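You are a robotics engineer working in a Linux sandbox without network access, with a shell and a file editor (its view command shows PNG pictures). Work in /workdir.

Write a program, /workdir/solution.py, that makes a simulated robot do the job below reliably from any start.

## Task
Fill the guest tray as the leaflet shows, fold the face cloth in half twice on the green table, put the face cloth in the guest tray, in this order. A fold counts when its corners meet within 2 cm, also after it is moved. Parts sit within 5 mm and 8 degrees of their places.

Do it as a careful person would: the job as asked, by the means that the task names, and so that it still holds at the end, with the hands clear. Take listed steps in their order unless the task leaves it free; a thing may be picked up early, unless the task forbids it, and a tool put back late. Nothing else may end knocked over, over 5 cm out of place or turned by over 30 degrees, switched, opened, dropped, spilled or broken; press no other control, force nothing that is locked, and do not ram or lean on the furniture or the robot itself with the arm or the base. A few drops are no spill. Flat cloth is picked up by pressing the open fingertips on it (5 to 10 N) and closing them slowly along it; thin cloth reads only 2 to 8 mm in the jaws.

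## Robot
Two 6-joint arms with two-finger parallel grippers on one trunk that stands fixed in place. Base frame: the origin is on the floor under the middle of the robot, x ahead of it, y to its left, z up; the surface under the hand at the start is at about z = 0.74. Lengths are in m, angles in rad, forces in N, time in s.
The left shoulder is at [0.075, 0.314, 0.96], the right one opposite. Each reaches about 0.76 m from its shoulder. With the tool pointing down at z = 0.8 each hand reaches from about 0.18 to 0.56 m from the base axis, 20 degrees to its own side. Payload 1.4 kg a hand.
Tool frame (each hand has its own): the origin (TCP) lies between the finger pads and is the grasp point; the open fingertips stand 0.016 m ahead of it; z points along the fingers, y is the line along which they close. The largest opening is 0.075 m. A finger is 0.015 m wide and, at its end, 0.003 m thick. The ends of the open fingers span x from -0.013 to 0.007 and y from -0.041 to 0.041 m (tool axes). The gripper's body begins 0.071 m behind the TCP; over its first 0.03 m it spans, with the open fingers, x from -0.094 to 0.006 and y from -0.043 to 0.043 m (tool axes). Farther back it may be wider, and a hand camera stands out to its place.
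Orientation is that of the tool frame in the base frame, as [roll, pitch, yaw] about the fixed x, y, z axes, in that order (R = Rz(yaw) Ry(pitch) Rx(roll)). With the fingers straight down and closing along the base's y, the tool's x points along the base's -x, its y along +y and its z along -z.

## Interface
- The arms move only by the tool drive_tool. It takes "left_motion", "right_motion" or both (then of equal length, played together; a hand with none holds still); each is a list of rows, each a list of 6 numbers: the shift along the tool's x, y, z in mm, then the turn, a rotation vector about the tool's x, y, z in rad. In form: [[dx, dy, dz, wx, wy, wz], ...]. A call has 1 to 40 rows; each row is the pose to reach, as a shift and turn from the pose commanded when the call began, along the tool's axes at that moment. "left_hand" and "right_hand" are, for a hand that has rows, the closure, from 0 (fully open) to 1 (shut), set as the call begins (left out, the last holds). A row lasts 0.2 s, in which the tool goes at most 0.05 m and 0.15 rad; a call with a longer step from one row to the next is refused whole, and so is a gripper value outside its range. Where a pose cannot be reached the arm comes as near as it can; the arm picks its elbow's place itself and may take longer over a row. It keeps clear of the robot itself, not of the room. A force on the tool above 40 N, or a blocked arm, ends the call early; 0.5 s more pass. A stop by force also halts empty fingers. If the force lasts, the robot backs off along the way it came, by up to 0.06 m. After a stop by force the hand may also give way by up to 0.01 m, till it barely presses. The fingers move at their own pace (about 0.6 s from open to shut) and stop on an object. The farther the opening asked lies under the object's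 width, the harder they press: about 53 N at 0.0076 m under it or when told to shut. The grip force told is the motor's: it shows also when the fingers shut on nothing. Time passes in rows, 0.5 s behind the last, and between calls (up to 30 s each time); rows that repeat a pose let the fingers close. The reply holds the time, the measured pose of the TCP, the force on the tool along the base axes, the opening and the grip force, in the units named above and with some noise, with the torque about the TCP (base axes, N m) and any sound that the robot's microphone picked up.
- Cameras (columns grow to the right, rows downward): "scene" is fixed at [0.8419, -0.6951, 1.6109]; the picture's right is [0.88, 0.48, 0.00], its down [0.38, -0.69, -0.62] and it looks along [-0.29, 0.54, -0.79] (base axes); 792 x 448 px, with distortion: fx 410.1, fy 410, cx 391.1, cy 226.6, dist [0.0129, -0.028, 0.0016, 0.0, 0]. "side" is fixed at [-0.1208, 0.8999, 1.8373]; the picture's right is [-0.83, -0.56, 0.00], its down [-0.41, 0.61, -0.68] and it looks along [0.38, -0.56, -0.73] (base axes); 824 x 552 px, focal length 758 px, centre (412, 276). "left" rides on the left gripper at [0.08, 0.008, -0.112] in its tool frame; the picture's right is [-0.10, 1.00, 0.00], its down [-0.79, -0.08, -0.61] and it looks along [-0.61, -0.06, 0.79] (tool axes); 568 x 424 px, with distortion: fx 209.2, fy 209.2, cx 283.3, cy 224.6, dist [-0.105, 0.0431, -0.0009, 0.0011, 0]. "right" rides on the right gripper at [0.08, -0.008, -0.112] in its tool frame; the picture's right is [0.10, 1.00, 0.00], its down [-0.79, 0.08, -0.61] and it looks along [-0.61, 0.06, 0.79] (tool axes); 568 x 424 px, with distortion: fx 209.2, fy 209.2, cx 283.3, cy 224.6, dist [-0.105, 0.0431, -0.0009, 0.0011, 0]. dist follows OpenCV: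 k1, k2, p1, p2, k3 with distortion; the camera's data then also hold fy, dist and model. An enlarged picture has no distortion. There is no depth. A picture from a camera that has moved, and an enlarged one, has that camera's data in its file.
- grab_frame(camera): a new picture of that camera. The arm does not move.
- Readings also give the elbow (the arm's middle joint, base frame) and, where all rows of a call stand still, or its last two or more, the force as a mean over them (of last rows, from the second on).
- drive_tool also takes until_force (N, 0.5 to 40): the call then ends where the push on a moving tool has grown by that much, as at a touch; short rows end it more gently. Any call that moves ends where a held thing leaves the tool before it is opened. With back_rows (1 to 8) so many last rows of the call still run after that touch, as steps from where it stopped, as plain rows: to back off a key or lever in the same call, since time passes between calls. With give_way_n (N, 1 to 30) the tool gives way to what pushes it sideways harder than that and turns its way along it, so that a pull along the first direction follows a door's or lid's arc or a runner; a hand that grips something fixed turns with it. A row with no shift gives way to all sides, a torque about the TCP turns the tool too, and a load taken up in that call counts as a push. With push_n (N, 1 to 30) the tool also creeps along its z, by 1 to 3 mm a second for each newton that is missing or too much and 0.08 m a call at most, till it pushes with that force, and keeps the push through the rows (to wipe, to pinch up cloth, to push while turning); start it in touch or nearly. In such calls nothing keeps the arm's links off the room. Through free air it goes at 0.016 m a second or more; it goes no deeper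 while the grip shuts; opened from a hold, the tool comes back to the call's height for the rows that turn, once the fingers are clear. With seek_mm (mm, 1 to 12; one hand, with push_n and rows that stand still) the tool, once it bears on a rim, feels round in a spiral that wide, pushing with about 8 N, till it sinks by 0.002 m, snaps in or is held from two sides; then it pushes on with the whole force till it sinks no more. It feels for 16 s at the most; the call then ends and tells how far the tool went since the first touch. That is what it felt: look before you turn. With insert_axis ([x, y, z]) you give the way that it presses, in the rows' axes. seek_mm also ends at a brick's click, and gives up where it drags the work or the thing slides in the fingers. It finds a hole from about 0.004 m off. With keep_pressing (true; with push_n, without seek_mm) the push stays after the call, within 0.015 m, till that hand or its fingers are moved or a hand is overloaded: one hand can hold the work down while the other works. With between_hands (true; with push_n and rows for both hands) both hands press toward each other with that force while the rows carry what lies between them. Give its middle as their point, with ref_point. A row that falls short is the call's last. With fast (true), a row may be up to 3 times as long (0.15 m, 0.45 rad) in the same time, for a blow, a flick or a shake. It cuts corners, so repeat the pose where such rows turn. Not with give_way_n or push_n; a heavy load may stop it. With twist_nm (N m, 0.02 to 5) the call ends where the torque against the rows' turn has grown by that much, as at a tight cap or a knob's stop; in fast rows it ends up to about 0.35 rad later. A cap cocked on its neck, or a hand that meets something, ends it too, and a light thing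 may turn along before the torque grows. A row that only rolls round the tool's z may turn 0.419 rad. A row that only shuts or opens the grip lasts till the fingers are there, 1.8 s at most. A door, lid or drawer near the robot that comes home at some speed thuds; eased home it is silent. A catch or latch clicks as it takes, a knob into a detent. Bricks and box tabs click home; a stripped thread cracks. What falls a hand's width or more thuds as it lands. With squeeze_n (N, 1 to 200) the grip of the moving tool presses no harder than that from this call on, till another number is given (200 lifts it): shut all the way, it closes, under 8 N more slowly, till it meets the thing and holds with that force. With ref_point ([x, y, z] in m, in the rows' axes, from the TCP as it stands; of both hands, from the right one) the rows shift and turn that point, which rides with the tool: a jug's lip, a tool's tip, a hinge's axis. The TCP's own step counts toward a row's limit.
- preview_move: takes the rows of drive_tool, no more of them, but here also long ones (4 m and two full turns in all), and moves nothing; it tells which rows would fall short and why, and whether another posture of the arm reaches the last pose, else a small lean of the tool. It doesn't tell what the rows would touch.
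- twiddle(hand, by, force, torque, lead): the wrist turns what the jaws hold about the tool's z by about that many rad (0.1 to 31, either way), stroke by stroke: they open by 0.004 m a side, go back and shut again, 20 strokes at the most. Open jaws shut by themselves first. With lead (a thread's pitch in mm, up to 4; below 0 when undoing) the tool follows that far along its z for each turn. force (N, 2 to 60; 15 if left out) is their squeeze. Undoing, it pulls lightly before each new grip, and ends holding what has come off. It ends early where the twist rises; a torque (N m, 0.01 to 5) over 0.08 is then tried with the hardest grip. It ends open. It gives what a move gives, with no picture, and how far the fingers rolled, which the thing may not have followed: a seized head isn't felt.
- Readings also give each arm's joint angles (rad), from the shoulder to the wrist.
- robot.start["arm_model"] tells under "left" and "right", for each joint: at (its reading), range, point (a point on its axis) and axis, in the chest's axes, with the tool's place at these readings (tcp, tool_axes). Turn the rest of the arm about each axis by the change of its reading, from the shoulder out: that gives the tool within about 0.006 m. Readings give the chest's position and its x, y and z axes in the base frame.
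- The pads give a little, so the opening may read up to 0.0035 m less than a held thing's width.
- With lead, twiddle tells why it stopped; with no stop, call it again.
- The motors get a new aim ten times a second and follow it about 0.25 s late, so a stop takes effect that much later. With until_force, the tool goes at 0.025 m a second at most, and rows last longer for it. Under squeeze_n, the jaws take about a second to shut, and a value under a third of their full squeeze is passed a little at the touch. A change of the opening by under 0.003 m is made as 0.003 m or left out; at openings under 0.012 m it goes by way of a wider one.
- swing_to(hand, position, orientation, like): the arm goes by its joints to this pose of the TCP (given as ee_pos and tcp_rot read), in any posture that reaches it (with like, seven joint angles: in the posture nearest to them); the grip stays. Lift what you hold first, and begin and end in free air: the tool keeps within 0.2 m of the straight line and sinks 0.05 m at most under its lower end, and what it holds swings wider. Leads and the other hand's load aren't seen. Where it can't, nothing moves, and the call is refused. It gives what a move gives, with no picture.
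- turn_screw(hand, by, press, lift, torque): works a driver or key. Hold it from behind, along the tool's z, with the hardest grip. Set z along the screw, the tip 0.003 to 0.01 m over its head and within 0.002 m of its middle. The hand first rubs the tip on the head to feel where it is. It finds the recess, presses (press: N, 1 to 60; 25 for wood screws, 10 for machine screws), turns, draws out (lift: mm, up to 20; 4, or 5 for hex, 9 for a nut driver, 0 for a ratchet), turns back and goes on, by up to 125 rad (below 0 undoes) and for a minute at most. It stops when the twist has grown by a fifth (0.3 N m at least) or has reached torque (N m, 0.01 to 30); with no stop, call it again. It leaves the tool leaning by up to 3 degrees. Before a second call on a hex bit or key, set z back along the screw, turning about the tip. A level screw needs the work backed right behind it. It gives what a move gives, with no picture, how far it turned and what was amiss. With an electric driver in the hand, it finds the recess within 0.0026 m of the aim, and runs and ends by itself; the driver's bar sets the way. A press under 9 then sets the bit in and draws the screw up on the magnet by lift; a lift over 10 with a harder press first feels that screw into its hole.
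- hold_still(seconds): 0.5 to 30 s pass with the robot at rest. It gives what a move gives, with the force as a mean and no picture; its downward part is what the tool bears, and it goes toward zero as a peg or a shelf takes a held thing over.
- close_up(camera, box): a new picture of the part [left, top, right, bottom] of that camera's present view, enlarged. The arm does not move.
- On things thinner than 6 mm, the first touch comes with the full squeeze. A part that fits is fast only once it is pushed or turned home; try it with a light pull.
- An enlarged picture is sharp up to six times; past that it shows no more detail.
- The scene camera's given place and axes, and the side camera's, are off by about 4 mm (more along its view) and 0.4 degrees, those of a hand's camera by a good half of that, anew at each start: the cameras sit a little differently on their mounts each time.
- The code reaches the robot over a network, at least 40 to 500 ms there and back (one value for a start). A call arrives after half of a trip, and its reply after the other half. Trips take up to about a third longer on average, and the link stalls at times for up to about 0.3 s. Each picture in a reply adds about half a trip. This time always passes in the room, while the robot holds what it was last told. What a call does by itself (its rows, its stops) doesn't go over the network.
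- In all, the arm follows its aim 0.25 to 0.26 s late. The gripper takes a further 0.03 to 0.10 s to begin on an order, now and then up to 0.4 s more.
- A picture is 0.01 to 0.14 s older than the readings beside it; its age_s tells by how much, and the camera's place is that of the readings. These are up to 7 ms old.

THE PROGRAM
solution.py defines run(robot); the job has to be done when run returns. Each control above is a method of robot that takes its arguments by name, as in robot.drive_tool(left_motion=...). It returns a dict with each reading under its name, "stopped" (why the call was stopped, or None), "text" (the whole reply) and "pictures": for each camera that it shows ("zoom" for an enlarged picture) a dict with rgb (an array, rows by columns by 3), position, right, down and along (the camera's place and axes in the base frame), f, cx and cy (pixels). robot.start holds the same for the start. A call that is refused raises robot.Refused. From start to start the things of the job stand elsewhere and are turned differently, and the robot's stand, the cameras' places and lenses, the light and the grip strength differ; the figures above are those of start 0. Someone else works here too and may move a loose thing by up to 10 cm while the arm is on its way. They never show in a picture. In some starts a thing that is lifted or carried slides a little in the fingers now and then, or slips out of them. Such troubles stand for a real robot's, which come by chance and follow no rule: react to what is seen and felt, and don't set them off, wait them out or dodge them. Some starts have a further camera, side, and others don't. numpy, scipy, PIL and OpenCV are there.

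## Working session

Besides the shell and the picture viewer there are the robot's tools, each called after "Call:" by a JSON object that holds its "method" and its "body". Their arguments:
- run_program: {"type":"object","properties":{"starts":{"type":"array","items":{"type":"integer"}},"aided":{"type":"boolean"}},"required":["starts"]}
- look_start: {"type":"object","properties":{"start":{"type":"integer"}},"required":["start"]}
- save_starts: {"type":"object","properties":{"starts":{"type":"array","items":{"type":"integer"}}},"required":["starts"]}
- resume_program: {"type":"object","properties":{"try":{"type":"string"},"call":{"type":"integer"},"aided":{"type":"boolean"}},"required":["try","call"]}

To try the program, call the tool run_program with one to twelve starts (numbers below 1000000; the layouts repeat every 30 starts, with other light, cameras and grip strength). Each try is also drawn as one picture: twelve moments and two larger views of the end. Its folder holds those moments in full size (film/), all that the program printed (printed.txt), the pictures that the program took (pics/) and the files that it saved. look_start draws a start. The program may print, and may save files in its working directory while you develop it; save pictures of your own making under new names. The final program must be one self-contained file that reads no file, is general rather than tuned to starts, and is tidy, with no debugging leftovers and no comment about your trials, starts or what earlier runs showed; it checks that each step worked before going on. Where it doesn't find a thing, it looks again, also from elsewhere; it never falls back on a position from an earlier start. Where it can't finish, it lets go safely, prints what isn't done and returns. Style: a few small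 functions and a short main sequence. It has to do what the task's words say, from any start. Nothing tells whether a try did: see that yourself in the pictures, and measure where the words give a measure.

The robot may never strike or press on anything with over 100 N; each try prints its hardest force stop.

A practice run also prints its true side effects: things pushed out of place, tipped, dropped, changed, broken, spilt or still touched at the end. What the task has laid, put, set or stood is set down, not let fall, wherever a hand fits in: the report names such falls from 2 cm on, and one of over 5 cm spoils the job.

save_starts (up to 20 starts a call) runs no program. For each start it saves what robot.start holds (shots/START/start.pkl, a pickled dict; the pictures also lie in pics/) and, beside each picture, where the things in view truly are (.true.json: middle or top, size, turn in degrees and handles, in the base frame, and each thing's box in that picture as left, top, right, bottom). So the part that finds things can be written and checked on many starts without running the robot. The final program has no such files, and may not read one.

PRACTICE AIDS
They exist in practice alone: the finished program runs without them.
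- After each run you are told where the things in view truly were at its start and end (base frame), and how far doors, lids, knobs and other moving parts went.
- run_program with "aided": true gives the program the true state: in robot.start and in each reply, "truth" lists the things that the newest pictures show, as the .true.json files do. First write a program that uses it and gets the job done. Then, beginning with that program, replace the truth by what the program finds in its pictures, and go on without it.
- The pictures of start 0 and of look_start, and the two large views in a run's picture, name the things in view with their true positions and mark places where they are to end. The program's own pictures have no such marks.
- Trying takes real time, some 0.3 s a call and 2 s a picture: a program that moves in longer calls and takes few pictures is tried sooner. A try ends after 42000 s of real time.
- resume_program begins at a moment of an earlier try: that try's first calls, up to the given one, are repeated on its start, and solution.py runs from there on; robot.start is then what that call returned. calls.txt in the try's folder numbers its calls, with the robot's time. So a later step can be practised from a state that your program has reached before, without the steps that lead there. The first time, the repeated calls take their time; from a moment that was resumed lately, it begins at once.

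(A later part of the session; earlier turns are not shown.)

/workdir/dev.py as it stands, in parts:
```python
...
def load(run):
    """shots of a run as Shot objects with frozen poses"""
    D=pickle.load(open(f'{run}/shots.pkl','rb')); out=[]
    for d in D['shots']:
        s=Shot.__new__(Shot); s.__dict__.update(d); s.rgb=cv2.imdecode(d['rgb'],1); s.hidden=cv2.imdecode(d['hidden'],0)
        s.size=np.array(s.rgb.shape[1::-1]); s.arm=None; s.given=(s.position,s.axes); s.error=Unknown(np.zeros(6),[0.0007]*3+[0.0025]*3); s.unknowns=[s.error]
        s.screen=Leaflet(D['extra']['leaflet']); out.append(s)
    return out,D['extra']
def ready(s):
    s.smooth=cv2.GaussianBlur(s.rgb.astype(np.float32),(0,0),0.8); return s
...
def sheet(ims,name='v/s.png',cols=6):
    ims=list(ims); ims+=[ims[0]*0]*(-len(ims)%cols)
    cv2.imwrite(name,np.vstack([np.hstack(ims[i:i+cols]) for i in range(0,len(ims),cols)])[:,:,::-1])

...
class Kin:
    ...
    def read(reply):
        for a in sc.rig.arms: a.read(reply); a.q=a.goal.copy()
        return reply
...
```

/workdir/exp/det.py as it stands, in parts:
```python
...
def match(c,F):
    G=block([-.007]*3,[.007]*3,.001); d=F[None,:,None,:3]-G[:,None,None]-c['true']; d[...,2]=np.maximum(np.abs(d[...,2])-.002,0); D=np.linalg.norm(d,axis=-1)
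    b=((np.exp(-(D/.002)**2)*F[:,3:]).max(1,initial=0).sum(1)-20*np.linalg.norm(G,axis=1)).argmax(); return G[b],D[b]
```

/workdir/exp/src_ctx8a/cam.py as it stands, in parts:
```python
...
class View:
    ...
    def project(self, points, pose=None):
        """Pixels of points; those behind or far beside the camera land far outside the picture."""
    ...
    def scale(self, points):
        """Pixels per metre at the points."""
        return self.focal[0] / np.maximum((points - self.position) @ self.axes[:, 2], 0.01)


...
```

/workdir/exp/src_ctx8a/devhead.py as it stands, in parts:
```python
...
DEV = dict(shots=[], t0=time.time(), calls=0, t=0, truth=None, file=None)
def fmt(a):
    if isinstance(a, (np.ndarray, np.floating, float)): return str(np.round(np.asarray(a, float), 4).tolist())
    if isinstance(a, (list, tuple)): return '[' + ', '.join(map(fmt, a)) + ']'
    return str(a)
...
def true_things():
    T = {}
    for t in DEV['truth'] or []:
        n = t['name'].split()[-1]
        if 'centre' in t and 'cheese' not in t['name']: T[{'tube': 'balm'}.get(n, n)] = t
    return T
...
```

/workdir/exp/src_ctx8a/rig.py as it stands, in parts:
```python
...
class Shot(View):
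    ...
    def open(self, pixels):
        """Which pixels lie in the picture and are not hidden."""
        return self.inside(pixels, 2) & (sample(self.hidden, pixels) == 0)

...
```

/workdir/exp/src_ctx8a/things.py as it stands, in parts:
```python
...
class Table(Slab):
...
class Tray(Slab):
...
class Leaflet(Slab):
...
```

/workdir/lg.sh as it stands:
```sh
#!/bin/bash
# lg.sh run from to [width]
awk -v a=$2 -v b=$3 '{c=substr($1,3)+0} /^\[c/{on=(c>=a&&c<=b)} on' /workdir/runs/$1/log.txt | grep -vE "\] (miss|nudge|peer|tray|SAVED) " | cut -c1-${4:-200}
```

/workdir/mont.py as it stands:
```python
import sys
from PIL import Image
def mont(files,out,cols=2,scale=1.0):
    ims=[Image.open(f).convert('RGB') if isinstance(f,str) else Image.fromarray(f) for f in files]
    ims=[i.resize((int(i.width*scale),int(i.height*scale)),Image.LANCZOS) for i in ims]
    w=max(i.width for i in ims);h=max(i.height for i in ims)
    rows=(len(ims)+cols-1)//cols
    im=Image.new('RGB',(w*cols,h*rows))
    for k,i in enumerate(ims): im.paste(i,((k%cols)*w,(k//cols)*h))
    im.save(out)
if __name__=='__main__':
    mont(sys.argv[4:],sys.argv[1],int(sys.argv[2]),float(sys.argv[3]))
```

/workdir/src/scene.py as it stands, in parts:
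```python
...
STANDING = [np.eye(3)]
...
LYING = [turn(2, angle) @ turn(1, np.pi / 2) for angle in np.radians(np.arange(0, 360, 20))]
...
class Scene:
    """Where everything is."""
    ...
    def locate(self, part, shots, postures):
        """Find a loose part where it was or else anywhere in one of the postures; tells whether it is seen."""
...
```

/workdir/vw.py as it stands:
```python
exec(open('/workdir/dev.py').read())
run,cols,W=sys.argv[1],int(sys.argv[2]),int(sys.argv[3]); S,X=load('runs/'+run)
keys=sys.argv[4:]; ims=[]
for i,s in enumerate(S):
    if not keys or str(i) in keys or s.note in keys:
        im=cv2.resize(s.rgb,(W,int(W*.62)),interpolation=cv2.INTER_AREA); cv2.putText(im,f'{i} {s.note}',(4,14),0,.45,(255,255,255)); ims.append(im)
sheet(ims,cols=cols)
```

```bash
cd /workdir; grep -h MB runs/061_*/log.txt | cut -c1-40 | paste -s; ./lg.sh 061_start0 60 205 170 | head -70
```

```text
[c62 t80 p20] MB 474	    log('MB',dev_mem()); fill_tray(scene	[c205 t415 p74] real time 505 cpu 76 MB 	[c62 t84 p20] MB 474	[c1101 t2257 p275] real time 4663 cpu 14	[c62 t81 p20] MB 477	[c1028 t2179 p262] real time 4588 cpu 13	[c62 t79 p20] MB 475	[c1250 t2478 p330] real time 4906 cpu 16	[c62 t77 p20] MB 475	[c1111 t2256 p275] real time 4586 cpu 12	[c62 t77 p20] MB 475	[c1170 t2320 p303] real time 4746 cpu 15	[c62 t83 p20] MB 475	[c1311 t2662 p333] real time 5146 cpu 15	[c62 t90 p20] MB 475	[c1135 t2654 p275] real time 5082 cpu 13
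[c61 t80 p19] coarse 0.7067
[c61 t80 p19] coarse 0.6652
[c61 t80 p19] calibration 0.7825
[c61 t80 p19] calibration 0.8142
[c62 t80 p20] locate dish 1.437 [0.3103, 0.433, 0.7402] [0.0001, 0.0022, 1.0] [0.315, 0.438, 0.751]
[c62 t80 p20] locate soap 1.671 [0.5458, 0.3424, 0.7403] [0.0003, 0.0008, 1.0] [0.547, 0.342, 0.754]
[c62 t80 p20] locate pot 1.769 [0.6442, 0.2237, 0.7405] [-0.0001, -0.0002, 1.0] [0.645, 0.225, 0.761]
[c62 t80 p20] locate candle 1.3559 [0.378, 0.3262, 0.7395] [-0.0011, 0.0006, 1.0] [0.38, 0.326, 0.765]
[c62 t80 p20] locate balm 1.5974 [0.3713, 0.2415, 0.7402] [-0.0021, -0.001, 1.0] [0.373, 0.241, 0.773]
[c62 t80 p20] stock True []
[c62 t80 p20] MB 474
[c62 t80 p20] pick dish left -1.2539 -1.2511
[c64 t110 p21] close dish 0.9489 [2.1626, 6.2266, 0.1222] true [[2.6, -1.2, -0.3], 0]
[c66 t116 p21] gripped 0.0555 [-0.0038, 0.0, 0.0247]
[c67 t118 p21] relay -0.4007 [0.2962, 0.0019, 0.7647]
[c69 t128 p22] load dish 0.81 [0.0096, 0.1089, -0.7683, -2.3243, 0.3176, -0.0] true [[0.5, -0.8, 0.3], 1]
[c70 t130 p22] stood [-4.3138, -2.6772, 0.0224]
[c72 t133 p22] pick dish right -0.2543 -1.2511
[c75 t144 p23] close dish 0.9926 [-6.5328, -3.7447, 0.1692] true [[2.8, 0.8, -0.2], 0]
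[c77 t150 p23] gripped 0.0539 [-0.0056, 0.0, 0.0227]
[c80 t156 p24] load dish 0.9674 [-0.4301, 0.7564, -0.5587, -3.2665, 4.8089, -0.0] true [[1.1, 2.5, -1.3], 1]
[c82 t158 p25] load dish 0.9783 [0.0401, 0.6334, 0.1356, -5.8597, 1.2786, -0.0] true [[1.2, 2.2, -0.9], 0]
[c83 t160 p25] above [-0.4556, 0.2738, 6.821] true offset [[0.1, -0.2], foot, 24, tilt, 0]
[c84 t162 p25] sunk [-0.467, -0.4473, -4.8483] true offset [[-0.9, -0.2], foot, 12, tilt, 0]
[c87 t165 p26] seated dish 0.9134 [-1.5372, -0.2346, 1.1732, -3.4687, -3.8067, -0.0] true offset [[-0.9, -0.2], foot, 6, tilt, 0]
[c87 t165 p26] pick soap left -1.5142 -1.4857
[c90 t176 p27] close soap 0.9286 [-2.0698, -0.6918, 0.1269] true [[3.2, 0.3, -0.4], 0]
[c94 t184 p27] gripped 0.0415 [-0.0029, 0.0, 0.0303]
[c95 t186 p27] relay -0.5593 [0.2969, 0.0012, 0.7703]
[c96 t191 p27]   >> stopped in row 6 (left hand): the held thing left the tool; the commanded pose is now the measured one
[c96 t191 p27] STOPPED stopped in row 6 (left hand): the held thing left the tool; the commanded pose is now the measured one []
[c97 t192 p27] TROUBLE the load has slipped
[c113 t220 p34] locate soap 1.4532 [0.5279, 0.2154, 0.741] [-0.0002, 0.0008, 1.0] [0.527, 0.215, 0.762]
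[c113 t220 p34] locate pot 1.7127 [0.6439, 0.2236, 0.7404] [-0.0, -0.0002, 1.0] [0.645, 0.225, 0.761]
[c113 t220 p34] locate candle 1.3322 [0.3781, 0.3264, 0.7387] [0.0, 0.0011, 1.0] [0.38, 0.326, 0.765]
[c113 t220 p34] locate balm 1.5621 [0.3713, 0.2412, 0.7397] [-0.003, -0.0014, 1.0] [0.373, 0.241, 0.773]
[c113 t220 p34] stock True []
[c113 t220 p34] pick soap left -1.51 -1.4857
[c115 t232 p35] close soap 0.4018 [-1.4496, -0.0102, 0.2361] true [[0.6, -0.4, 6.7], 90]
[c115 t232 p35] TROUBLE the soap is not where it was
[c133 t263 p42] locate soap 1.3897 [0.5281, 0.2158, 0.7416] [-0.0003, 0.0007, 1.0] [0.527, 0.215, 0.762]
[c133 t263 p42] locate pot 1.7263 [0.644, 0.224, 0.7404] [0.0002, 0.0003, 1.0] [0.645, 0.225, 0.761]
[c133 t263 p42] locate candle 1.3871 [0.3778, 0.3266, 0.738] [0.0013, 0.0016, 1.0] [0.38, 0.326, 0.765]
[c133 t263 p42] locate balm 1.5658 [0.3711, 0.2411, 0.7395] [-0.004, -0.0015, 1.0] [0.373, 0.241, 0.773]
[c133 t263 p42] stock True []
[c133 t263 p42] pick soap left -1.511 -1.4857
[c135 t273 p43] close soap 0.4196 [-0.7265, -0.3983, -0.9375] true [[-0.4, -0.4, 7.3], 90]
[c135 t273 p43] TROUBLE the soap is not where it was
[c151 t302 p50] locate soap 1.406 [0.528, 0.2157, 0.7418] [-0.0006, 0.0005, 1.0] [0.527, 0.215, 0.762]
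[c151 t302 p50] locate pot 1.7068 [0.6441, 0.2238, 0.7406] [0.0003, 0.0005, 1.0] [0.645, 0.225, 0.761]
[c151 t302 p50] locate candle 1.3167 [0.3779, 0.3266, 0.7374] [0.0024, 0.0024, 1.0] [0.38, 0.326, 0.765]
[c151 t302 p50] locate balm 1.5986 [0.3713, 0.2412, 0.7393] [-0.0046, -0.002, 1.0] [0.373, 0.241, 0.773]
[c151 t302 p50] stock True []
[c151 t302 p50] pick soap left -1.5104 -1.4857
[c153 t311 p51] close soap 0.4107 [-2.8362, -1.6421, 2.1547] true [[1.8, 0.9, 4.1], 90]
[c153 t311 p51] TROUBLE the soap is not where it was
[c169 t340 p58] locate soap 1.3962 [0.5273, 0.2158, 0.7423] [-0.0012, 0.0007, 1.0] [0.527, 0.215, 0.762]
[c169 t340 p58] locate pot 1.7068 [0.6439, 0.2239, 0.7404] [0.0005, 0.0006, 1.0] [0.645, 0.225, 0.761]
[c169 t340 p58] locate candle 1.3314 [0.3776, 0.3266, 0.7375] [0.0037, 0.0029, 1.0] [0.38, 0.326, 0.765]
[c169 t340 p58] locate balm 1.6046 [0.371, 0.2414, 0.7395] [-0.0047, -0.0026, 1.0] [0.373, 0.241, 0.773]
[c169 t340 p58] stock True []
[c169 t340 p58] pick soap left -1.5097 -1.4857
[c171 t348 p59] close soap 0.3839 [-2.3924, -0.6367, 1.6814] true [[2.1, -0.1, 4.0], 90]
[c171 t348 p59] TROUBLE the soap is not where it was
[c187 t377 p66] locate soap 1.4383 [0.5271, 0.2155, 0.7426] [-0.0012, 0.0003, 1.0] [0.527, 0.215, 0.762]
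[c187 t377 p66] locate pot 1.7197 [0.6437, 0.2242, 0.7401] [0.0007, 0.0006, 1.0] [0.645, 0.225, 0.761]
[c187 t377 p66] locate candle 1.2933 [0.3774, 0.3263, 0.7377] [0.004, 0.0037, 1.0] [0.38, 0.326, 0.765]
[c187 t377 p66] locate balm 1.606 [0.3709, 0.2412, 0.7395] [-0.0048, -0.0028, 1.0] [0.373, 0.241, 0.773]
[c187 t377 p66] stock True []
[c187 t377 p66] pick soap left -1.5102 -1.4857
```

```bash
cd /workdir && cat src/stow.py
```

```text
# ----------------------------------------------------------- filling the tray

HOVER, SQUEEZE = 0.06, 14
LEANS = (0.05, -0.1, 0.2, -0.25, 0.35, 0.5, -0.45, 0.62, 0.72, 0.8, 0.86, 0.92)


def lifted(pose, height):
    return pose[0] + height * UP, pose[1]


def hold_at(part, lean):
    """The tool's pose in the part's frame for a grip with this lean."""
    axes = hand_axes(0, lean)
    return part.grip * UP - axes @ [-0.002, 0, TIP - (part.bite if part.stands() else 0.45 * part.radius)], axes


def jaws(part, spare):
    return min(2 * (part.radius + spare), OPENING)


def ease(arm, pose, margin=0.03):
    """How comfortably an arm reaches a pose and the air above it (0 at best), or None."""
    postures = [arm.solve(*lifted(pose, height), margin) for height in (-0.005, HOVER)]
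    if any(q is None for q in postures):
        return None
    spare = np.minimum(postures - arm.limits[:, 0], arm.limits[:, 1] - postures).min(0)
    return -np.sum(ramp(spare, np.array([0.2, 0.2, 0.6, 0.2, 0.3, 0.3]), 0) ** 2) - 0.02 * postures[0][5] ** 2


def crowding(scene, arm, pose, part, gap, leeway=0.0):
    """How close a hand comes to other things on its way down to a pose; infinite if it meets them."""
    room = np.min([scene.room(arm, arm.solve(*lifted(pose, height)), gap, part)[:, :3] for height in (0.006, 0.03, HOVER)], 0)
    room[0, 2] -= 0.006
    return np.sum(ramp(room, 0.015, 0) ** 2) if room.min() > -leeway else np.inf


def best_approach(scene, arm, part, hold, origin, gap, posture=np.eye(3)):
    """The rating and the tool's pose of the best heading for a hold on a part at origin."""
    turns = [posture @ turn(2, angle) for angle in np.radians(np.arange(0, 360, 10))]
    poses = [(origin + axes @ hold[0], axes @ hold[1]) for axes in turns]
    rated = sorted([(e, pose) for pose in poses if (e := ease(arm, pose)) is not None], key=first, reverse=True)
    best = -np.inf, None
    for rating, pose in rated:
        if rating > best[0]:
            best = max(best, (rating - crowding(scene, arm, pose, part, gap), pose), key=first)
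    return best


def release_point(scene, part):
    """The lowest that a part's foot goes into its seat with the fingertips still over the rim."""
    seat, depth = scene.seat(part)
    return seat + max(depth + 0.009 - part.grip, 0) * UP


def seating(scene, arm, part, hold):
    """The best approach to the part's seat; only a fairly upright hand sees into it."""
    if not -0.35 < np.arctan2(hold[1][0, 2], -hold[1][2, 2]) < 0.6:
        return -np.inf, None
    return best_approach(scene, arm, part, hold, release_point(scene, part), jaws(part, 0.005))


def seatings(scene, part):
    """The rating of each arm and lean that can seat the part."""
    ratings = {(arm, lean): seating(scene, arm, part, hold_at(part, lean))[0] - 4 * (lean - 0.05) ** 2
               for arm in scene.rig.arms for lean in LEANS}
    return {key: rating for key, rating in ratings.items() if rating > -np.inf}


def plan_pick(scene, part):
    """The arm and the tool's pose to pick a part, if possible so that it can go straight to its seat."""
    onward = seatings(scene, part)
    by_relay = max(onward.values(), default=0) - 1.0
    options = []
    for arm, lean in itertools.product(scene.rig.arms, LEANS + (-0.62, -0.75)):
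        rating, pose = best_approach(scene, arm, part, hold_at(part, lean), part.pose()[0], jaws(part, 0.009), part.pose()[1])
        options.append((rating - lean ** 2 + max(onward.get((arm, lean), by_relay), by_relay), arm, pose))
    rating, arm, pose = max(options, key=first)
    log("pick", part.name, arm.side, rating, by_relay)
    return arm, pose


def plan_relay(scene, arm, part):
    """The tool's pose to stand a held part where it can be taken anew for its seat."""
    onward = seatings(scene, part)
    taker = max(onward, key=onward.get)[0] if onward else scene.rig.right
    spots = scene.spots(0.02, 0.04)
    free = np.min(scene.clearances(spots + 0.01 * UP, part)[1:], 0) - part.radius
    free[scene.tray.covers(spots)] = 0
    merit = -3 * ramp(free, 0.05, 0) ** 2 - 100 * (free < 0.015)
    for reacher in (arm, taker):
        merit -= ((np.linalg.norm((spots - reacher.base)[:, :2], axis=1) - 0.38) / 0.15) ** 4
    options = []
    for spot, score in peaks(spots, merit, 8, 0.05):
        rating, pose = best_approach(scene, arm, part, arm.hold, spot, jaws(part, 0.009))
        if pose and score > -100:
            ways = [best_approach(scene, a, part, hold_at(part, lean), spot, jaws(part, 0.009))[0] + onward[a, lean]
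                    for a, lean in onward if a is taker]
            options.append((rating + max(ways + [-20]) + 0.2 * score, pose))
    if not options:
        raise Trouble(f"there is no room to stand the {part.name}")
    log("relay", max(options, key=first)[0], max(options, key=first)[1][0])
    return max(options, key=first)[1]


def hold_of(part, tool):
    """The tool's pose in the frame of a part that its jaws have centred."""
    origin, axes = part.pose()
    pinched, axis = (part.world(part.grip * UP) - tool[0]) @ tool[1] * [1, 0, 1], unit(axes[:, 2] @ tool[1] * [1, 0, 1])
    frame = np.array([np.cross([0, 1, 0], axis), [0, 1, 0], axis])
    return frame @ (part.grip * axis - pinched), frame


def holding(arm):
    """Whether the jaws still stand at the width of their load."""
    if arm.load and not -0.006 < arm.gap - 2 * arm.load.radius < 0.004:
        arm.load = None
    return arm.load is not None


def close_look(scene, arm, *points):
    return scene.rig.look(arm, np.concatenate([point + block([-0.04] * 3, [0.04] * 3, 1) for point in points]))


def pick(scene, arm, part, pose):
    """Look at a part from just above it, grip it and lift it."""
    rig, gap, planned = scene.rig, jaws(part, 0.009), part.pose()[0]
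    travel(scene, arm, arm.solve(*lifted(pose, HOVER)), gap)
    part.put(*part.pose(), (0.01, 0.01, 0.005, *leeway_to_turn(part.pose()[1], 0.1)))
    share = fit_part(part, [close_look(scene, arm, *(part.middle() + at_level(ring(0.012, 6), 0.0)))], 0.005)
    pose = pose[0] + part.pose()[0] - planned, pose[1]
    log("close", part.name, share, (part.pose()[0] - planned) * 1000, "true", dev_true(part))
    if share < 0.55:
        part.put(*part.frame)
        raise Trouble(f"the {part.name} is not where it was")
    if ease(arm, pose, 0) is None or crowding(scene, arm, lifted(pose, 0.003), part, gap, 0.002) == np.inf:
        raise Trouble(f"there is no room at the {part.name}")
    rig.follow({arm: [lifted(pose, 0.6 * HOVER), lifted(pose, 0.006), lifted(pose, 0.002), pose, pose]}, 0.07)
    rig.settle(arm, pose[0], 0.0025)
    rig.grip({arm: 0.0}, SQUEEZE, 6)
    arm.load, arm.hold = part, hold_of(part, arm.pose())
    log("gripped", arm.gap, arm.hold[0])
    if holding(arm):
        rig.follow({arm: [lifted(pose, 0.01), lifted(pose, HOVER)]}, 0.08)
    if not holding(arm):
        raise Trouble(f"the {part.name} is not in the fingers")


def inspect_load(arm, shot, doubt):
    """Measure how a part sits in the fingers."""
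    part = arm.load
    share = measure(part, shot, carried(arm.pose(), arm.hold), doubt)
    log("load", part.name, share, part.place.value * 1000, "true", dev_true(part))
    if share > 0.45:
        arm.hold = hold_of(part, arm.pose())
    else:
        part.put(*carried(arm.pose(), arm.hold))


def upright_at(arm, foot, tool=None):
    """The tool's pose that has the load upright with its foot at a point."""
    position, axes = tool or arm.pose()
    origin, frame = arm.load.pose()
    righting = spin(np.cross(frame[:, 2], UP))
    return foot + righting @ (position - origin), righting @ axes


def unhand(scene, arm, spare):
    part, arm.load = arm.load, None
    scene.rig.grip({arm: jaws(part, spare)})
    scene.rig.follow({arm: [lifted(arm.aim(), 0.01), lifted(arm.aim(), HOVER)]}, 0.07)


def stand(scene, arm, pose):
    """Stand the load on the table."""
    rig, part, foot = scene.rig, arm.load, carried(pose, arm.hold)[0]
    travel(scene, arm, arm.solve(*lifted(pose, HOVER)))
    inspect_load(arm, close_look(scene, arm, arm.pose()[0]), 0.002)
    pose = upright_at(arm, foot)
    rig.follow({arm: [lifted(pose, height) for height in (0.03, 0.008, 0.004, 0.001, -0.002, -0.003)]}, 0.07)
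    log("stood", (arm.pose()[0] - pose[0]) * 1000)
    part.put(foot, np.eye(3))
    unhand(scene, arm, 0.011)


def sight_seat(scene, arm, doubt):
    """Measure the load and its seat in one picture; the tool's pose that has the foot level with the seat's rim."""
    part = arm.load
    shot = close_look(scene, arm, arm.pose()[0], *(scene.seat(part)[0] + at_level(ring(0.035, 6), 0.0)))
    inspect_load(arm, shot, doubt)
    shot.hide(part.world(part.corners))
    before = shot.pose()
    if not scene.follow_tray([shot]):
        raise Trouble("the tray is not where it was")
    if part.name == "soap":
        log("dish", fit_part(scene.parts[0], [shot], 0.002), scene.parts[0].place.value * 1000)
    seat, depth = scene.seat(part)
    after = shot.pose()
    return upright_at(arm, before[0] + before[1] @ after[1].T @ (seat + depth * UP - after[0]))


def insert(scene, arm, pose):
    """Lower the load into its seat; where it catches on the rim, rub a squat part round, and else try a little aside."""
    rig, part = scene.rig, arm.load
    travel(scene, arm, arm.solve(*lifted(pose, HOVER)))
    rim = sight_seat(scene, arm, 0.002)
    sink = scene.seat(part)[0][2] + scene.seat(part)[1] - release_point(scene, part)[2] + 0.002
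    enough = max(0.004, sink - 0.0065)
    for aside in at_level([[0, 0], [0, 0], *-ring(0.0014, 4)], 0.0):
        rig.follow({arm: [lifted(rim, height) for height in (0.02, 0.012, 0.008, 0.007, 0.007, 0.007)]}, 0.06)
        rim = sight_seat(scene, arm, 0.001)
        foot = rim[0] - rim[1] @ arm.pose()[1].T @ (arm.pose()[0] - part.pose()[0]) + aside
        rig.settle(arm, arm.pose()[0] + 0.9 * (foot - part.pose()[0]), 0.0006, (3, 4), (1, 1, 0))
        above, height = arm.aim(), arm.aim()[0][2] - rim[0][2]
        log("above", (arm.pose()[0] - rim[0]) * 1000, "true offset", dev_offset(scene, part))
        rig.follow({arm: [lifted(above, -height - sink)] * 2}, 0.015)
        log("sunk", (arm.pose()[0] - rim[0]) * 1000, "true offset", dev_offset(scene, part))
        if rim[0][2] - arm.pose()[0][2] < enough and part.height < 3 * part.radius:
            turns = np.linspace(0, 1, 30)
            circles = at_level(np.resize(ring(0.004, 10), (30, 2)) * (0.3 + 0.7 * turns[:, None]), -height - sink)
            rig.follow({arm: [(above[0] + offset, above[1]) for offset in [*circles, circles[0] * UP]]})
            log("rubbed", (arm.pose()[0] - rim[0]) * 1000, "true offset", dev_offset(scene, part))
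        if rim[0][2] - arm.pose()[0][2] > enough:
            part.put(scene.seat(part)[0], np.eye(3))
            return unhand(scene, arm, 0.005)
    raise Trouble(f"the {part.name} does not go into its place")


def is_seated(scene, arm, part):
    """Look whether a part sits level in its seat."""
    shot = close_look(scene, arm, *(part.middle() + at_level(ring(0.03, 6), 0.0)))
    scene.follow_tray([shot])
    seat, depth = scene.seat(part)
    share = measure(part, shot, (seat, np.eye(3)), 0.002, depth)
    log("seated", part.name, share, part.place.value * 1000, "true offset", dev_offset(scene, part))
    return share > 0.5 and np.linalg.norm(part.place.value[:3]) < 0.0048 and np.linalg.norm(part.place.value[3:]) < 0.11


def back_off(scene):
    """After a trouble: let empty fingers open, and raise the hands off the table."""
    scene.rig.rest()
    for arm in scene.rig.arms:
        low = TABLE_Z + 0.09 - arm.aim()[0][2]
        if not holding(arm) and low > 0:
            scene.rig.grip({arm: arm.gap + 0.014})
        if low > 0 and arm.solve(*lifted(arm.aim(), low)) is not None:
            scene.rig.follow({arm: [lifted(arm.aim(), low)]}, 0.07)


def take_stock(scene, shots):
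    """Find the tray, the cloth and the loose parts; if need be from all lookouts, and also lying on their sides."""
    found, missing = scene.find_tray_again(shots), scene.update(shots, STANDING)
    if missing or not found:
        shots = look_round(scene, range(len(LOOKOUTS)))
        found, missing = scene.find_tray_again(shots), scene.update(shots, STANDING + LYING)
    log("stock", found, [part.name for part in missing])
    for part in missing:
        part.frame = None
    if not found:
        raise Trouble("the tray is not found")


def move_on(scene, part):
    """Take a part one step on: into its seat, or to where the hand for that can take it."""
    arm = next((arm for arm in scene.rig.arms if arm.load), None)
    if not arm:
        if not part.frame:
            raise Trouble(f"the {part.name} is not found")
        arm, pose = plan_pick(scene, part)
        if not pose:
            raise Trouble(f"the {part.name} is out of reach")
        make_way(scene, arm)
        pick(scene, arm, part, pose)
    pose = seating(scene, arm, part, arm.hold)[1]
    if not pose:
        return stand(scene, arm, plan_relay(scene, arm, part))
    insert(scene, arm, pose)
    part.stowed = is_seated(scene, arm, part)
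    if not part.stowed:
        raise Trouble(f"the {part.name} does not sit in its place")


def stow(scene, part):
    """Put a part in its place, looking round anew after each trouble."""
    troubles = []
    for _ in range(12):
        try:
            move_on(scene, part)
        except Trouble as trouble:
            log("TROUBLE", trouble)
            troubles.append(trouble)
            back_off(scene)
            take_stock(scene, look_round(scene))
        if part.stowed:
            return
        if len(troubles) > 5:
            raise troubles[-1]
    raise Trouble(f"the {part.name} does not get to its place")


def fill_tray(scene):
    """Put the parts in their places; those that were there already are looked at once more."""
    for part in scene.parts:
        if part.stowed and part.name != "dish":
            ratings = seatings(scene, part)
            arm, lean = max(ratings, key=ratings.get)
            make_way(scene, arm)
            travel(scene, arm, arm.solve(*lifted(seating(scene, arm, part, hold_at(part, lean))[1], HOVER)), OPENING)
            part.stowed = is_seated(scene, arm, part)
        if not part.stowed:
            stow(scene, part)
    make_way(scene)
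```

```bash
cd /workdir && cat src/parts.py; cat loc.py
```

```text
# ----------------------------------------------------------------- the parts

def is_grey(c):
    return band(c[..., 0], 0.02, 0.055, 0.22, 0.29) * band(c[..., 1] - 0.17 * c[..., 2], 0.0, 0.06, 0.42, 0.55)


def is_white(c):
    return is_grey(c) * ramp(c[..., 2], -1.2, -0.7) * ramp(c[..., 1], 0.38, 0.3)


def is_black(c):
    return is_grey(c) * ramp(c[..., 2], 0.4, -0.2) * ramp(c[..., 1], 0.38, 0.3)


def is_pale(c):
    return band(c[..., 0], 0.01, 0.05, 0.22, 0.3) * band(c[..., 1], -0.28, -0.18, 0.3, 0.38) * ramp(c[..., 2], -1.4, -0.9)


def is_yellow(c):
    return (ramp(c[..., 0] + 0.4 * np.maximum(c[..., 2], 0), 0.03, 0.1) * ramp(c[..., 0], 0.4, 0.32)
            * ramp(c[..., 1] + 1.1 * c[..., 0], 0, -0.06) * ramp(c[..., 1] - 0.17 * np.maximum(c[..., 2], 0), -0.17, -0.27))


def is_orange(c):
    glare = np.clip(c[..., 2] + 0.2, 0, 0.5)
    return band(c[..., 0] + 0.3 * glare, 0.29, 0.37, 0.75, 0.9) * ramp(c[..., 1] + 1.1 * c[..., 0], 0.03, -0.08)


def is_blue(c):
    return ramp(c[..., 0], 0.05, -0.05) * ramp(c[..., 1] - c[..., 0], 0.12, 0.27)


def is_red(c):
    return ramp(c[..., 0], 0.5, 0.65) * ramp(c[..., 1], -0.02, 0.1) * ramp(c[..., 0] - c[..., 1], 0.1, 0.25)


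class Part:
    """A round part. Its outline and its sharp circles are (radius, height) in mm; its origin is its foot."""

    def __init__(self, name, profile, circles, foot, head, border, grip, bite):
        self.name, self.foot, self.head = name, foot, head
        self.border, self.grip, self.bite = border / 1000, grip / 1000, bite / 1000
        self.radius, self.height = np.max(profile, 0) / 1000
        self.corners = np.concatenate([at_level(ring(r), z) for r, z in profile]) / 1000
        self.circles = [along_loop(at_level(ring(r), z) / 1000, 0.002) for r, z in circles]
        self.frame, self.stowed = None, False

    def put(self, origin, axes, spread=(0.01, 0.01, 0.0005, 0.003, 0.003, 1e-4), sunk=0.0):
        self.frame, self.place, self.sunk = (np.array(origin), axes), Unknown(np.zeros(6), spread), sunk

    def pose(self):
        origin, axes = self.frame
        turned = spin(self.place.value[3:]) @ axes
        return origin + self.place.value[:3] + (axes - turned)[:, 2] * self.grip, turned

    world, local = Slab.world, Slab.local

    def stands(self):
        return self.pose()[1][2, 2] > 0.7

    def middle(self):
        return self.world([0, 0, self.height / 2])

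    def paint(self, heights, colours):
        """How well colours suit the part at these heights."""
        return np.where(heights > self.border, self.head(colours), self.foot(colours))

    def outlines(self, eye):
        def fringe(inner, outer):
            return (0.36 + 0.64 * self.paint(points[:, 2:], inner)) * (1 - 0.6 * self.paint(points[:, 2:], outer))

        def crease(inner, outer):
            return np.maximum(self.head(inner) * ramp(inner[..., 2] - outer[..., 2], 0.02, 0.12),
                              self.foot(outer) - self.foot(inner))
        points, tangents = silhouette(np.maximum(self.corners, [-1, -1, self.sunk]), eye, 0.002)
        lines = [(points, tangents, fringe)]
        for p, t in self.circles:
            facing = np.sum(unit(eye - p)[:, :2] * unit(p[:, :2]), 1) > 0.1
            lines.append((p[facing], t[facing] * np.sign(eye[2] - p[0, 2]), crease))
        return lines

    def clearance(self, points):
        p = self.local(points)
        return box_distance(np.stack([np.hypot(p[..., 0], p[..., 1]), p[..., 2]], -1), (-1, 0), (self.radius, self.height))


def make_parts():
    """The parts in the leaflet's order."""
    return [Part("dish", [(26.5, 0), (28, 1.5), (28, 22)], [(28, 22)], is_pale, is_white, 15, 16, 6),
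            Part("soap", [(18.5, 0), (21.5, 3), (21.5, 25), (18.5, 28)], [(21.5, 25)], is_yellow, is_yellow, 14, 19, 6),
            Part("pot", [(18.5, 0), (20, 1.5), (20, 29), (19.5, 41), (18.5, 42)], [(19.5, 30)], is_blue, is_black, 30, 26, 9),
            Part("candle", [(16, 0), (17.5, 1.5), (17.5, 42), (15.5, 44)], [(17.5, 42)], is_orange, is_orange, 22, 28, 10),
            Part("balm", [(7, 0), (8, 1), (8, 65), (7, 66)], [(8, 46)], is_pale, is_red, 46, 36, 14)]


def likeness(part, shots, origins, axis):
    """How much the shots look like the part at each origin: its colours inside its outline, and not around it."""
    probes = np.r_[ring(0.8 * part.radius, 8), ring(1.15 * part.radius + 0.004, 8)[:5]]
    total, weight = 0, 0.3
    for shot in shots:
        sight, clear = (origins - shot.position)[:, None], shot.sees(origins + part.height * axis)
        aside = unit(np.cross(sight, axis))
        beyond = np.cross(aside, axis) * np.sign(sight @ axis)[..., None]
        for paint, height, way, share in ((part.head, 0.95, 1, 0.7), (part.foot, 0.05, -1, 0.3)):
            pixels = shot.project(origins[:, None] + height * part.height * axis
                                  + probes[:, :1] * aside + way * probes[:, 1:] * beyond)
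            values, seen = sample(shot.painted(paint), pixels), shot.open(pixels).all(1) & clear
            total = total + share * seen * (values[:, :8].mean(1) - values[:, 8:].mean(1))
            weight = weight + share * seen
    return total / weight


def fit_part(part, shots, reach):
    """Fit a part to its outline, setting out from all round its pose; gives the best share of it that a shot shows."""
    shots = [shot for shot in shots if shot.sees(part.world(part.corners)).mean() > 0.4]
    shots = sorted(shots, key=lambda shot: -shot.scale(part.middle()))[:3]
    starts = 0.7 * part.place.spread * block_diag([[0, 0], *ring(1, 6)], [[1], [-1]], at_level(ring(1, 6), 0))
    starts = [start for start in starts if not 0 < np.linalg.norm(start * np.repeat([1, part.grip], 3)) < reach / 2]
    best = 0, part.place.value
    for start in starts if shots else []:
        part.place.value = start
        widest = max(reach * shots[0].scale(part.middle()), 3)
        refine(shots, [part], [part.place], np.geomspace(widest, 2.5, 2 + int(np.log2(widest / 2.5))))
        best = max(best, (max(refine([shot], [part], [], (2,)) for shot in shots), part.place.value), key=first)
        if best[0] > 0.82:
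            break
    share, part.place.value = best
    return share


def measure(part, shot, pose, doubt, sunk=0.0):
    """Fit a part close to a pose, or farther off and leaning if that fits much better; gives the share found."""
    best = -1, None
    for spread in (np.array([1, 1, 1, 15, 15, 0.01]) * doubt, (0.006, 0.006, 0.009, 0.35, 0.35, 1e-4)):
        if best[0] < 0.75:
            part.put(*pose, spread, sunk)
            share = fit_part(part, [shot], 0.004)
            if share > best[0] + 0.1:
                best = share, part.place
    share, part.place = best
    return share


def peaks(points, scores, count, apart):
    """The best scoring points, each some way from the others."""
    scores = scores.copy()
    for _ in range(count):
        best = scores.argmax()
        yield points[best], scores[best]
        scores[np.linalg.norm(points - points[best], axis=1) < apart] = -np.inf
exec(open('/workdir/dev.py').read())
import glob
DEV['say']=0
for run in sorted(sum([glob.glob('runs/'+a) for a in sys.argv[1:]],[])):
    S,X=load(run); shots=[ready(S[i]) for i in (20,2,4,9,11,17)]; DEV['truth']=S[20].truth; T=true_things()
    class R: arms=[]
    sc=Scene(R,Table(X['table']),Tray([*T['tray']['centre'][:2],X['tray'][2]]),Leaflet(X['leaflet'])); out=[]
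    def log(*a): out.append(a)
    t=time.time()
    for p in sc.parts: sc.locate(p,shots,STANDING)
    print(run[9:],[(a[1][0],round(float(a[2]),2),None if a[3] is None else int(1000*np.linalg.norm((a[3]-a[5])[:2]))) for a in out],round(time.time()-t))
```

```bash
cd /workdir && cat > loc2.py <<'E'
exec(open('/workdir/dev.py').read())
import multiprocessing as mp
DEV['say']=0
def one(a):
    run,idx=a
    S,X=load(run); shots=[ready(S[i]) for i in idx]; DEV['truth']=S[20].truth; T=true_things()
    class R: arms=[]
    sc=Scene(R,Table(X['table']),Tray([*T['tray']['centre'][:2],X['tray'][2]]),Leaflet(X['leaflet'])); out=[]
    globals()['log']=lambda *a: out.append(a)
    t=time.time()
    for p in sc.parts:
        for P in (STANDING,LYING): p.frame=None; sc.locate(p,shots,P)
    return run[9:]+' '+' '.join(f'{a[1][0]} {a[2]:.2f}/{b[2]:.2f}' for a,b in zip(out[::2],out[1::2]))+f' {time.time()-t:.0f}s'+(str(out[3][3:5]) if idx[0]!=20 else '')
jobs=[('runs/061_start0',[34,28,29,30,31,32,33]),('runs/061_start0',[34,28,29,30,31,32,33,35])]+[(r,[20,2,4,9,11,17]) for r in sorted(glob.glob('runs/061_*'))]
with mp.Pool(2) as p: print('\n'.join(p.map(one,jobs)))
E
python3 loc2.py; python3 vw.py 061_start0 2 600 35 34
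```

```text
start0 d 1.54/1.12 s 1.44/1.57 p 1.72/1.19 c 1.33/1.16 b 1.57/1.12 63s(array([0.5115, 0.2118, 0.7617]), array([ 0.9883,  0.1527, -0.001 ]))
start0 d 1.54/1.12 s 1.52/1.59 p 1.72/1.19 c 1.33/1.16 b 1.57/1.12 74s(array([0.5126, 0.2105, 0.762 ]), array([ 0.9485,  0.3168, -0.002 ]))
start0 d 1.42/1.25 s 1.66/1.46 p 1.77/1.18 c 1.36/1.20 b 1.58/1.01 53s
start10 d 1.62/1.37 s 1.63/1.43 p 1.66/1.10 c 1.44/1.01 b 1.68/1.18 58s
start11 d 1.61/1.23 s 1.91/1.54 p 1.75/1.30 c 1.36/1.38 b 1.55/1.15 58s
start2 d 1.80/1.29 s 1.72/1.44 p 1.75/1.36 c 1.58/1.14 b 1.53/1.17 55s
start20 d 1.66/1.15 s 1.67/1.23 p 1.73/1.32 c 1.76/1.35 b 1.34/1.19 58s
start28 d 1.80/1.40 s 1.70/1.35 p 1.74/1.21 c 1.54/1.31 b 1.58/1.17 56s
start4 d 1.67/0.78 s 1.73/1.49 p 1.74/1.32 c 1.29/1.27 b 1.65/0.64 58s
start8 d 1.85/1.55 s 1.74/1.53 p 1.75/0.89 c 1.66/1.11 b 1.69/0.78 52s
```

View /workdir/v/s.png

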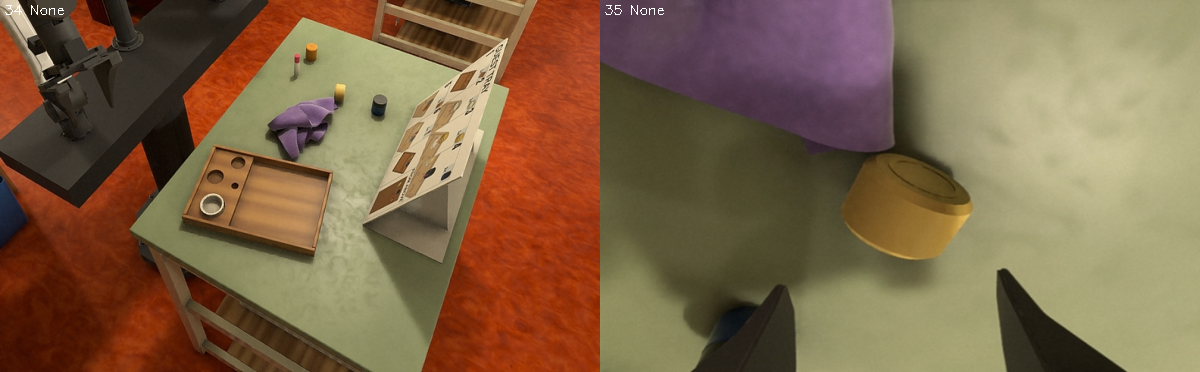

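```bash
cd /workdir && sed -n 44,48p src/devhead.py && cat > /tmp/l3.py <<'E'
exec(open('/workdir/dev.py').read())
S,X=load('runs/061_start0')
for i in (35,43,51):
    DEV['truth']=S[i].truth; T=true_things(); 
    if i==35: print(T['soap'])
    class R: arms=[]
    sc=Scene(R,Table(X['table']),Tray(X['tray']),Leaflet(X['leaflet'])); u=ready(S[i]); p=sc.parts[1]
    log=lambda *a:print(fmt(a))
    for P in (STANDING,LYING[:5]+LYING[-4:],LYING[5:-4]): p.frame=None; t=time.time(); sc.locate(p,[u],P)
print(time.time()-t)
E
python3 /tmp/l3.py; sed -n 1,147p src/fit.py | grep -n -A42 "^class Match"
```

```text
def dev_pose(t):
    return np.array(t['centre']), t['tilt']
def dev_true(part):
    t = true_things().get(part.name)
    return t and [((np.array(t['centre']) - part.world([0, 0, max(t['size'][2], part.height) / 2 if part.name == 'candle' else part.height / 2])) * 1000).round(1), t['tilt']]
{'name': 'round honey soap', 'centre': [0.527, 0.215, 0.762], 'size': [0.043, 0.043, 0.028], 'yaw': -71.0, 'tilt': 90, 'foot_top_z': [0.733, 0.79]}
[locate, soap, 1.1619, [0.5267, 0.2161, 0.74], [-0.0002, -0.0006, 1.0], [0.527, 0.215, 0.762]]
[locate, soap, 1.5776, [0.5129, 0.2103, 0.7618], [0.9396, 0.3422, -0.0012], [0.527, 0.215, 0.762]]
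[locate, soap, 1.5442, [0.5392, 0.2194, 0.7619], [-0.9489, -0.3155, 0.0014], [0.527, 0.215, 0.762]]
[locate, soap, 1.1452, [0.5274, 0.2153, 0.74], [-0.0005, -0.0005, 1.0], [0.527, 0.215, 0.762]]
[locate, soap, 1.5776, [0.5129, 0.2099, 0.7623], [0.9475, 0.3197, -0.0016], [0.527, 0.215, 0.762]]
[locate, soap, 1.5526, [0.5394, 0.2189, 0.7622], [-0.9489, -0.3156, 0.0011], [0.527, 0.215, 0.762]]
[locate, soap, 1.1107, [0.5267, 0.2152, 0.7401], [-0.0003, -0.0006, 1.0], [0.527, 0.215, 0.762]]
[locate, soap, 1.6109, [0.5126, 0.2096, 0.7619], [0.9477, 0.3192, -0.001], [0.527, 0.215, 0.762]]
[locate, soap, 1.5609, [0.5391, 0.2185, 0.7619], [-0.9472, -0.3205, 0.0009], [0.527, 0.215, 0.762]]
1.4875903129577637
98:class Match:
99-    """The edges of a body found in a shot; called, it gives how many pixels each is off the model."""
100-
101-    def __init__(self, shot, body, reach):
102-        self.shot, self.body, self.unknowns = shot, body, shot.unknowns + [body.place]
103-        origin, axes = body.pose()
104-        found, self.expected = [], 0
105-        for points, tangents, score in body.outlines((shot.position - origin) @ axes):
106-            world = points @ axes.T + origin
107-            rows, pixels, normals = find_edges(shot, world, tangents @ axes.T, reach, score)
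108-            found.append((points[rows], pixels, normals))
109-            self.expected += shot.open(shot.project(world)).sum()
110-        self.points, self.pixels, self.normals = map(np.concatenate, zip(*found))
111-
112-    def __call__(self):
113-        origin, axes = self.body.pose()
114-        return np.sum((self.shot.project(self.points @ axes.T + origin, self.shot.pose()) - self.pixels) * self.normals, 1)
115-
116-
117-def adjust(matches, free, noise):
118-    """One robust Gauss-Newton step of the free unknowns."""
119-    firsts = dict(zip(free, np.cumsum([0] + [len(u.value) for u in free])))
120-    slope = np.concatenate([(u.value - u.prior) / u.spread for u in free])
121-    curve = np.eye(len(slope))
122-    for match in matches:
123-        miss, index, columns = match(), [], []
124-        for u in filter(firsts.__contains__, match.unknowns):
125-            for i in range(len(u.value)):
126-                u.value[i] += 1e-6
127-                columns.append((match() - miss) * 1e6 * u.spread[i])
128-                u.value[i] -= 1e-6
129-                index.append(firsts[u] + i)
130-        if index:
131-            weighted = np.array(columns) / (noise ** 2 + miss ** 2) / 3
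132-            curve[np.ix_(index, index)] += weighted @ np.array(columns).T
133-            slope[index] += weighted @ miss
134-    step = np.linalg.solve(curve, slope)
135-    for u in free:
136-        u.value -= step[firsts[u]:firsts[u] + len(u.value)] * u.spread
137-
138-
139-def refine(shots, bodies, free, reaches):
140-    """Fit the free unknowns to the bodies' outlines; gives the share of the visible outline that is found."""
```

```bash
cd /workdir && sed -n 60,97p src/fit.py; cat > /tmp/l4.py <<'E'
exec(open('/workdir/dev.py').read())
import re
ims=[]
for run in ('061_start0','061_start2','061_start8'):
    S,X=load('runs/'+run)
    for l in open(f'runs/{run}/log.txt'):
        m=re.match(r'\[c\d+ t\d+ p(\d+)\] close (soap|candle)',l)
        if m and len(ims)<12 and int(m[1]) not in (43,51,59,67):
            u=S[int(m[1])]; DEV['truth']=u.truth; t=true_things()[m[2]]; c=u.project(np.array(t['centre'])); r=.04*u.scale(np.array(t['centre'])); k=130/r
            ims.append(cv2.warpAffine(u.rgb,np.array([[k,0,130-k*c[0]],[0,k,130-k*c[1]]]),(260,260),flags=cv2.INTER_CUBIC))
sheet(ims)
E
python3 /tmp/l4.py
```

```text
def along_loop(loop, step):
    """Evenly spaced points on a closed line, and its tangents there."""
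    legs = np.roll(loop, -1, 0) - loop
    ends = np.cumsum(np.linalg.norm(legs, axis=1))
    at = np.arange(step / 2, ends[-1], step)
    i = np.searchsorted(ends, at)
    return loop[i] + legs[i] - unit(legs[i]) * (ends[i] - at)[:, None], unit(legs[i])


def silhouette(corners, eye, step):
    """Points and anticlockwise tangents of a convex body's outline as seen from the eye."""
    sight = unit(unit(corners - eye).mean(0))
    across = np.linalg.svd(sight[None])[2][1]
    flat = (corners - eye) @ np.array([across, np.cross(across, sight), sight]).T
    hull = cv2.convexHull((1000 * flat[:, :2] / np.maximum(flat[:, 2:], 1e-3)).astype(np.float32), returnPoints=False)
    return along_loop(corners[hull[:, 0]], step)


def find_edges(shot, points, tangents, reach, score):
    """Search across an outline for edges whose inner and outer colours score; indices, pixels and normals."""
    pixels = shot.project(points)
    normals = unit(shot.project(points + 1e-4 * tangents) - pixels)[:, ::-1] * [-1, 1]
    gap = 5
    offsets = np.arange(-int(2 * reach) - gap, int(2 * reach) + gap + 1) / 2
    lines = pixels[:, None] + offsets[:, None] * normals[:, None]
    rgb, colours, free = sample(shot.smooth, lines), shot.colours(lines), shot.open(lines)
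    slope = np.linalg.norm(rgb[:, gap + 1:1 - gap] - rgb[:, gap - 1:-1 - gap], axis=-1)
    peak = (slope >= ndimage.maximum_filter1d(slope, 3, axis=1)) & free[:, :-2 * gap] & free[:, 2 * gap:]
    peak[:, [0, -1]] = False
    merit = peak * score(colours[:, :-2 * gap], colours[:, 2 * gap:]) * slope / (slope + 6)
    merit /= 1 + 0.5 * (offsets[gap:-gap] / reach) ** 2
    rows = np.flatnonzero(merit.max(1) > 0.2)
    best = merit.argmax(1)[rows]
    a, b, c = (slope[rows, best + k] for k in (-1, 0, 1))
    shift = offsets[best + gap] + 0.25 * (c - a) / np.maximum(2 * b - a - c, 1e-6)
    return rows, pixels[rows] + shift[:, None] * normals[rows], normals[rows]
```

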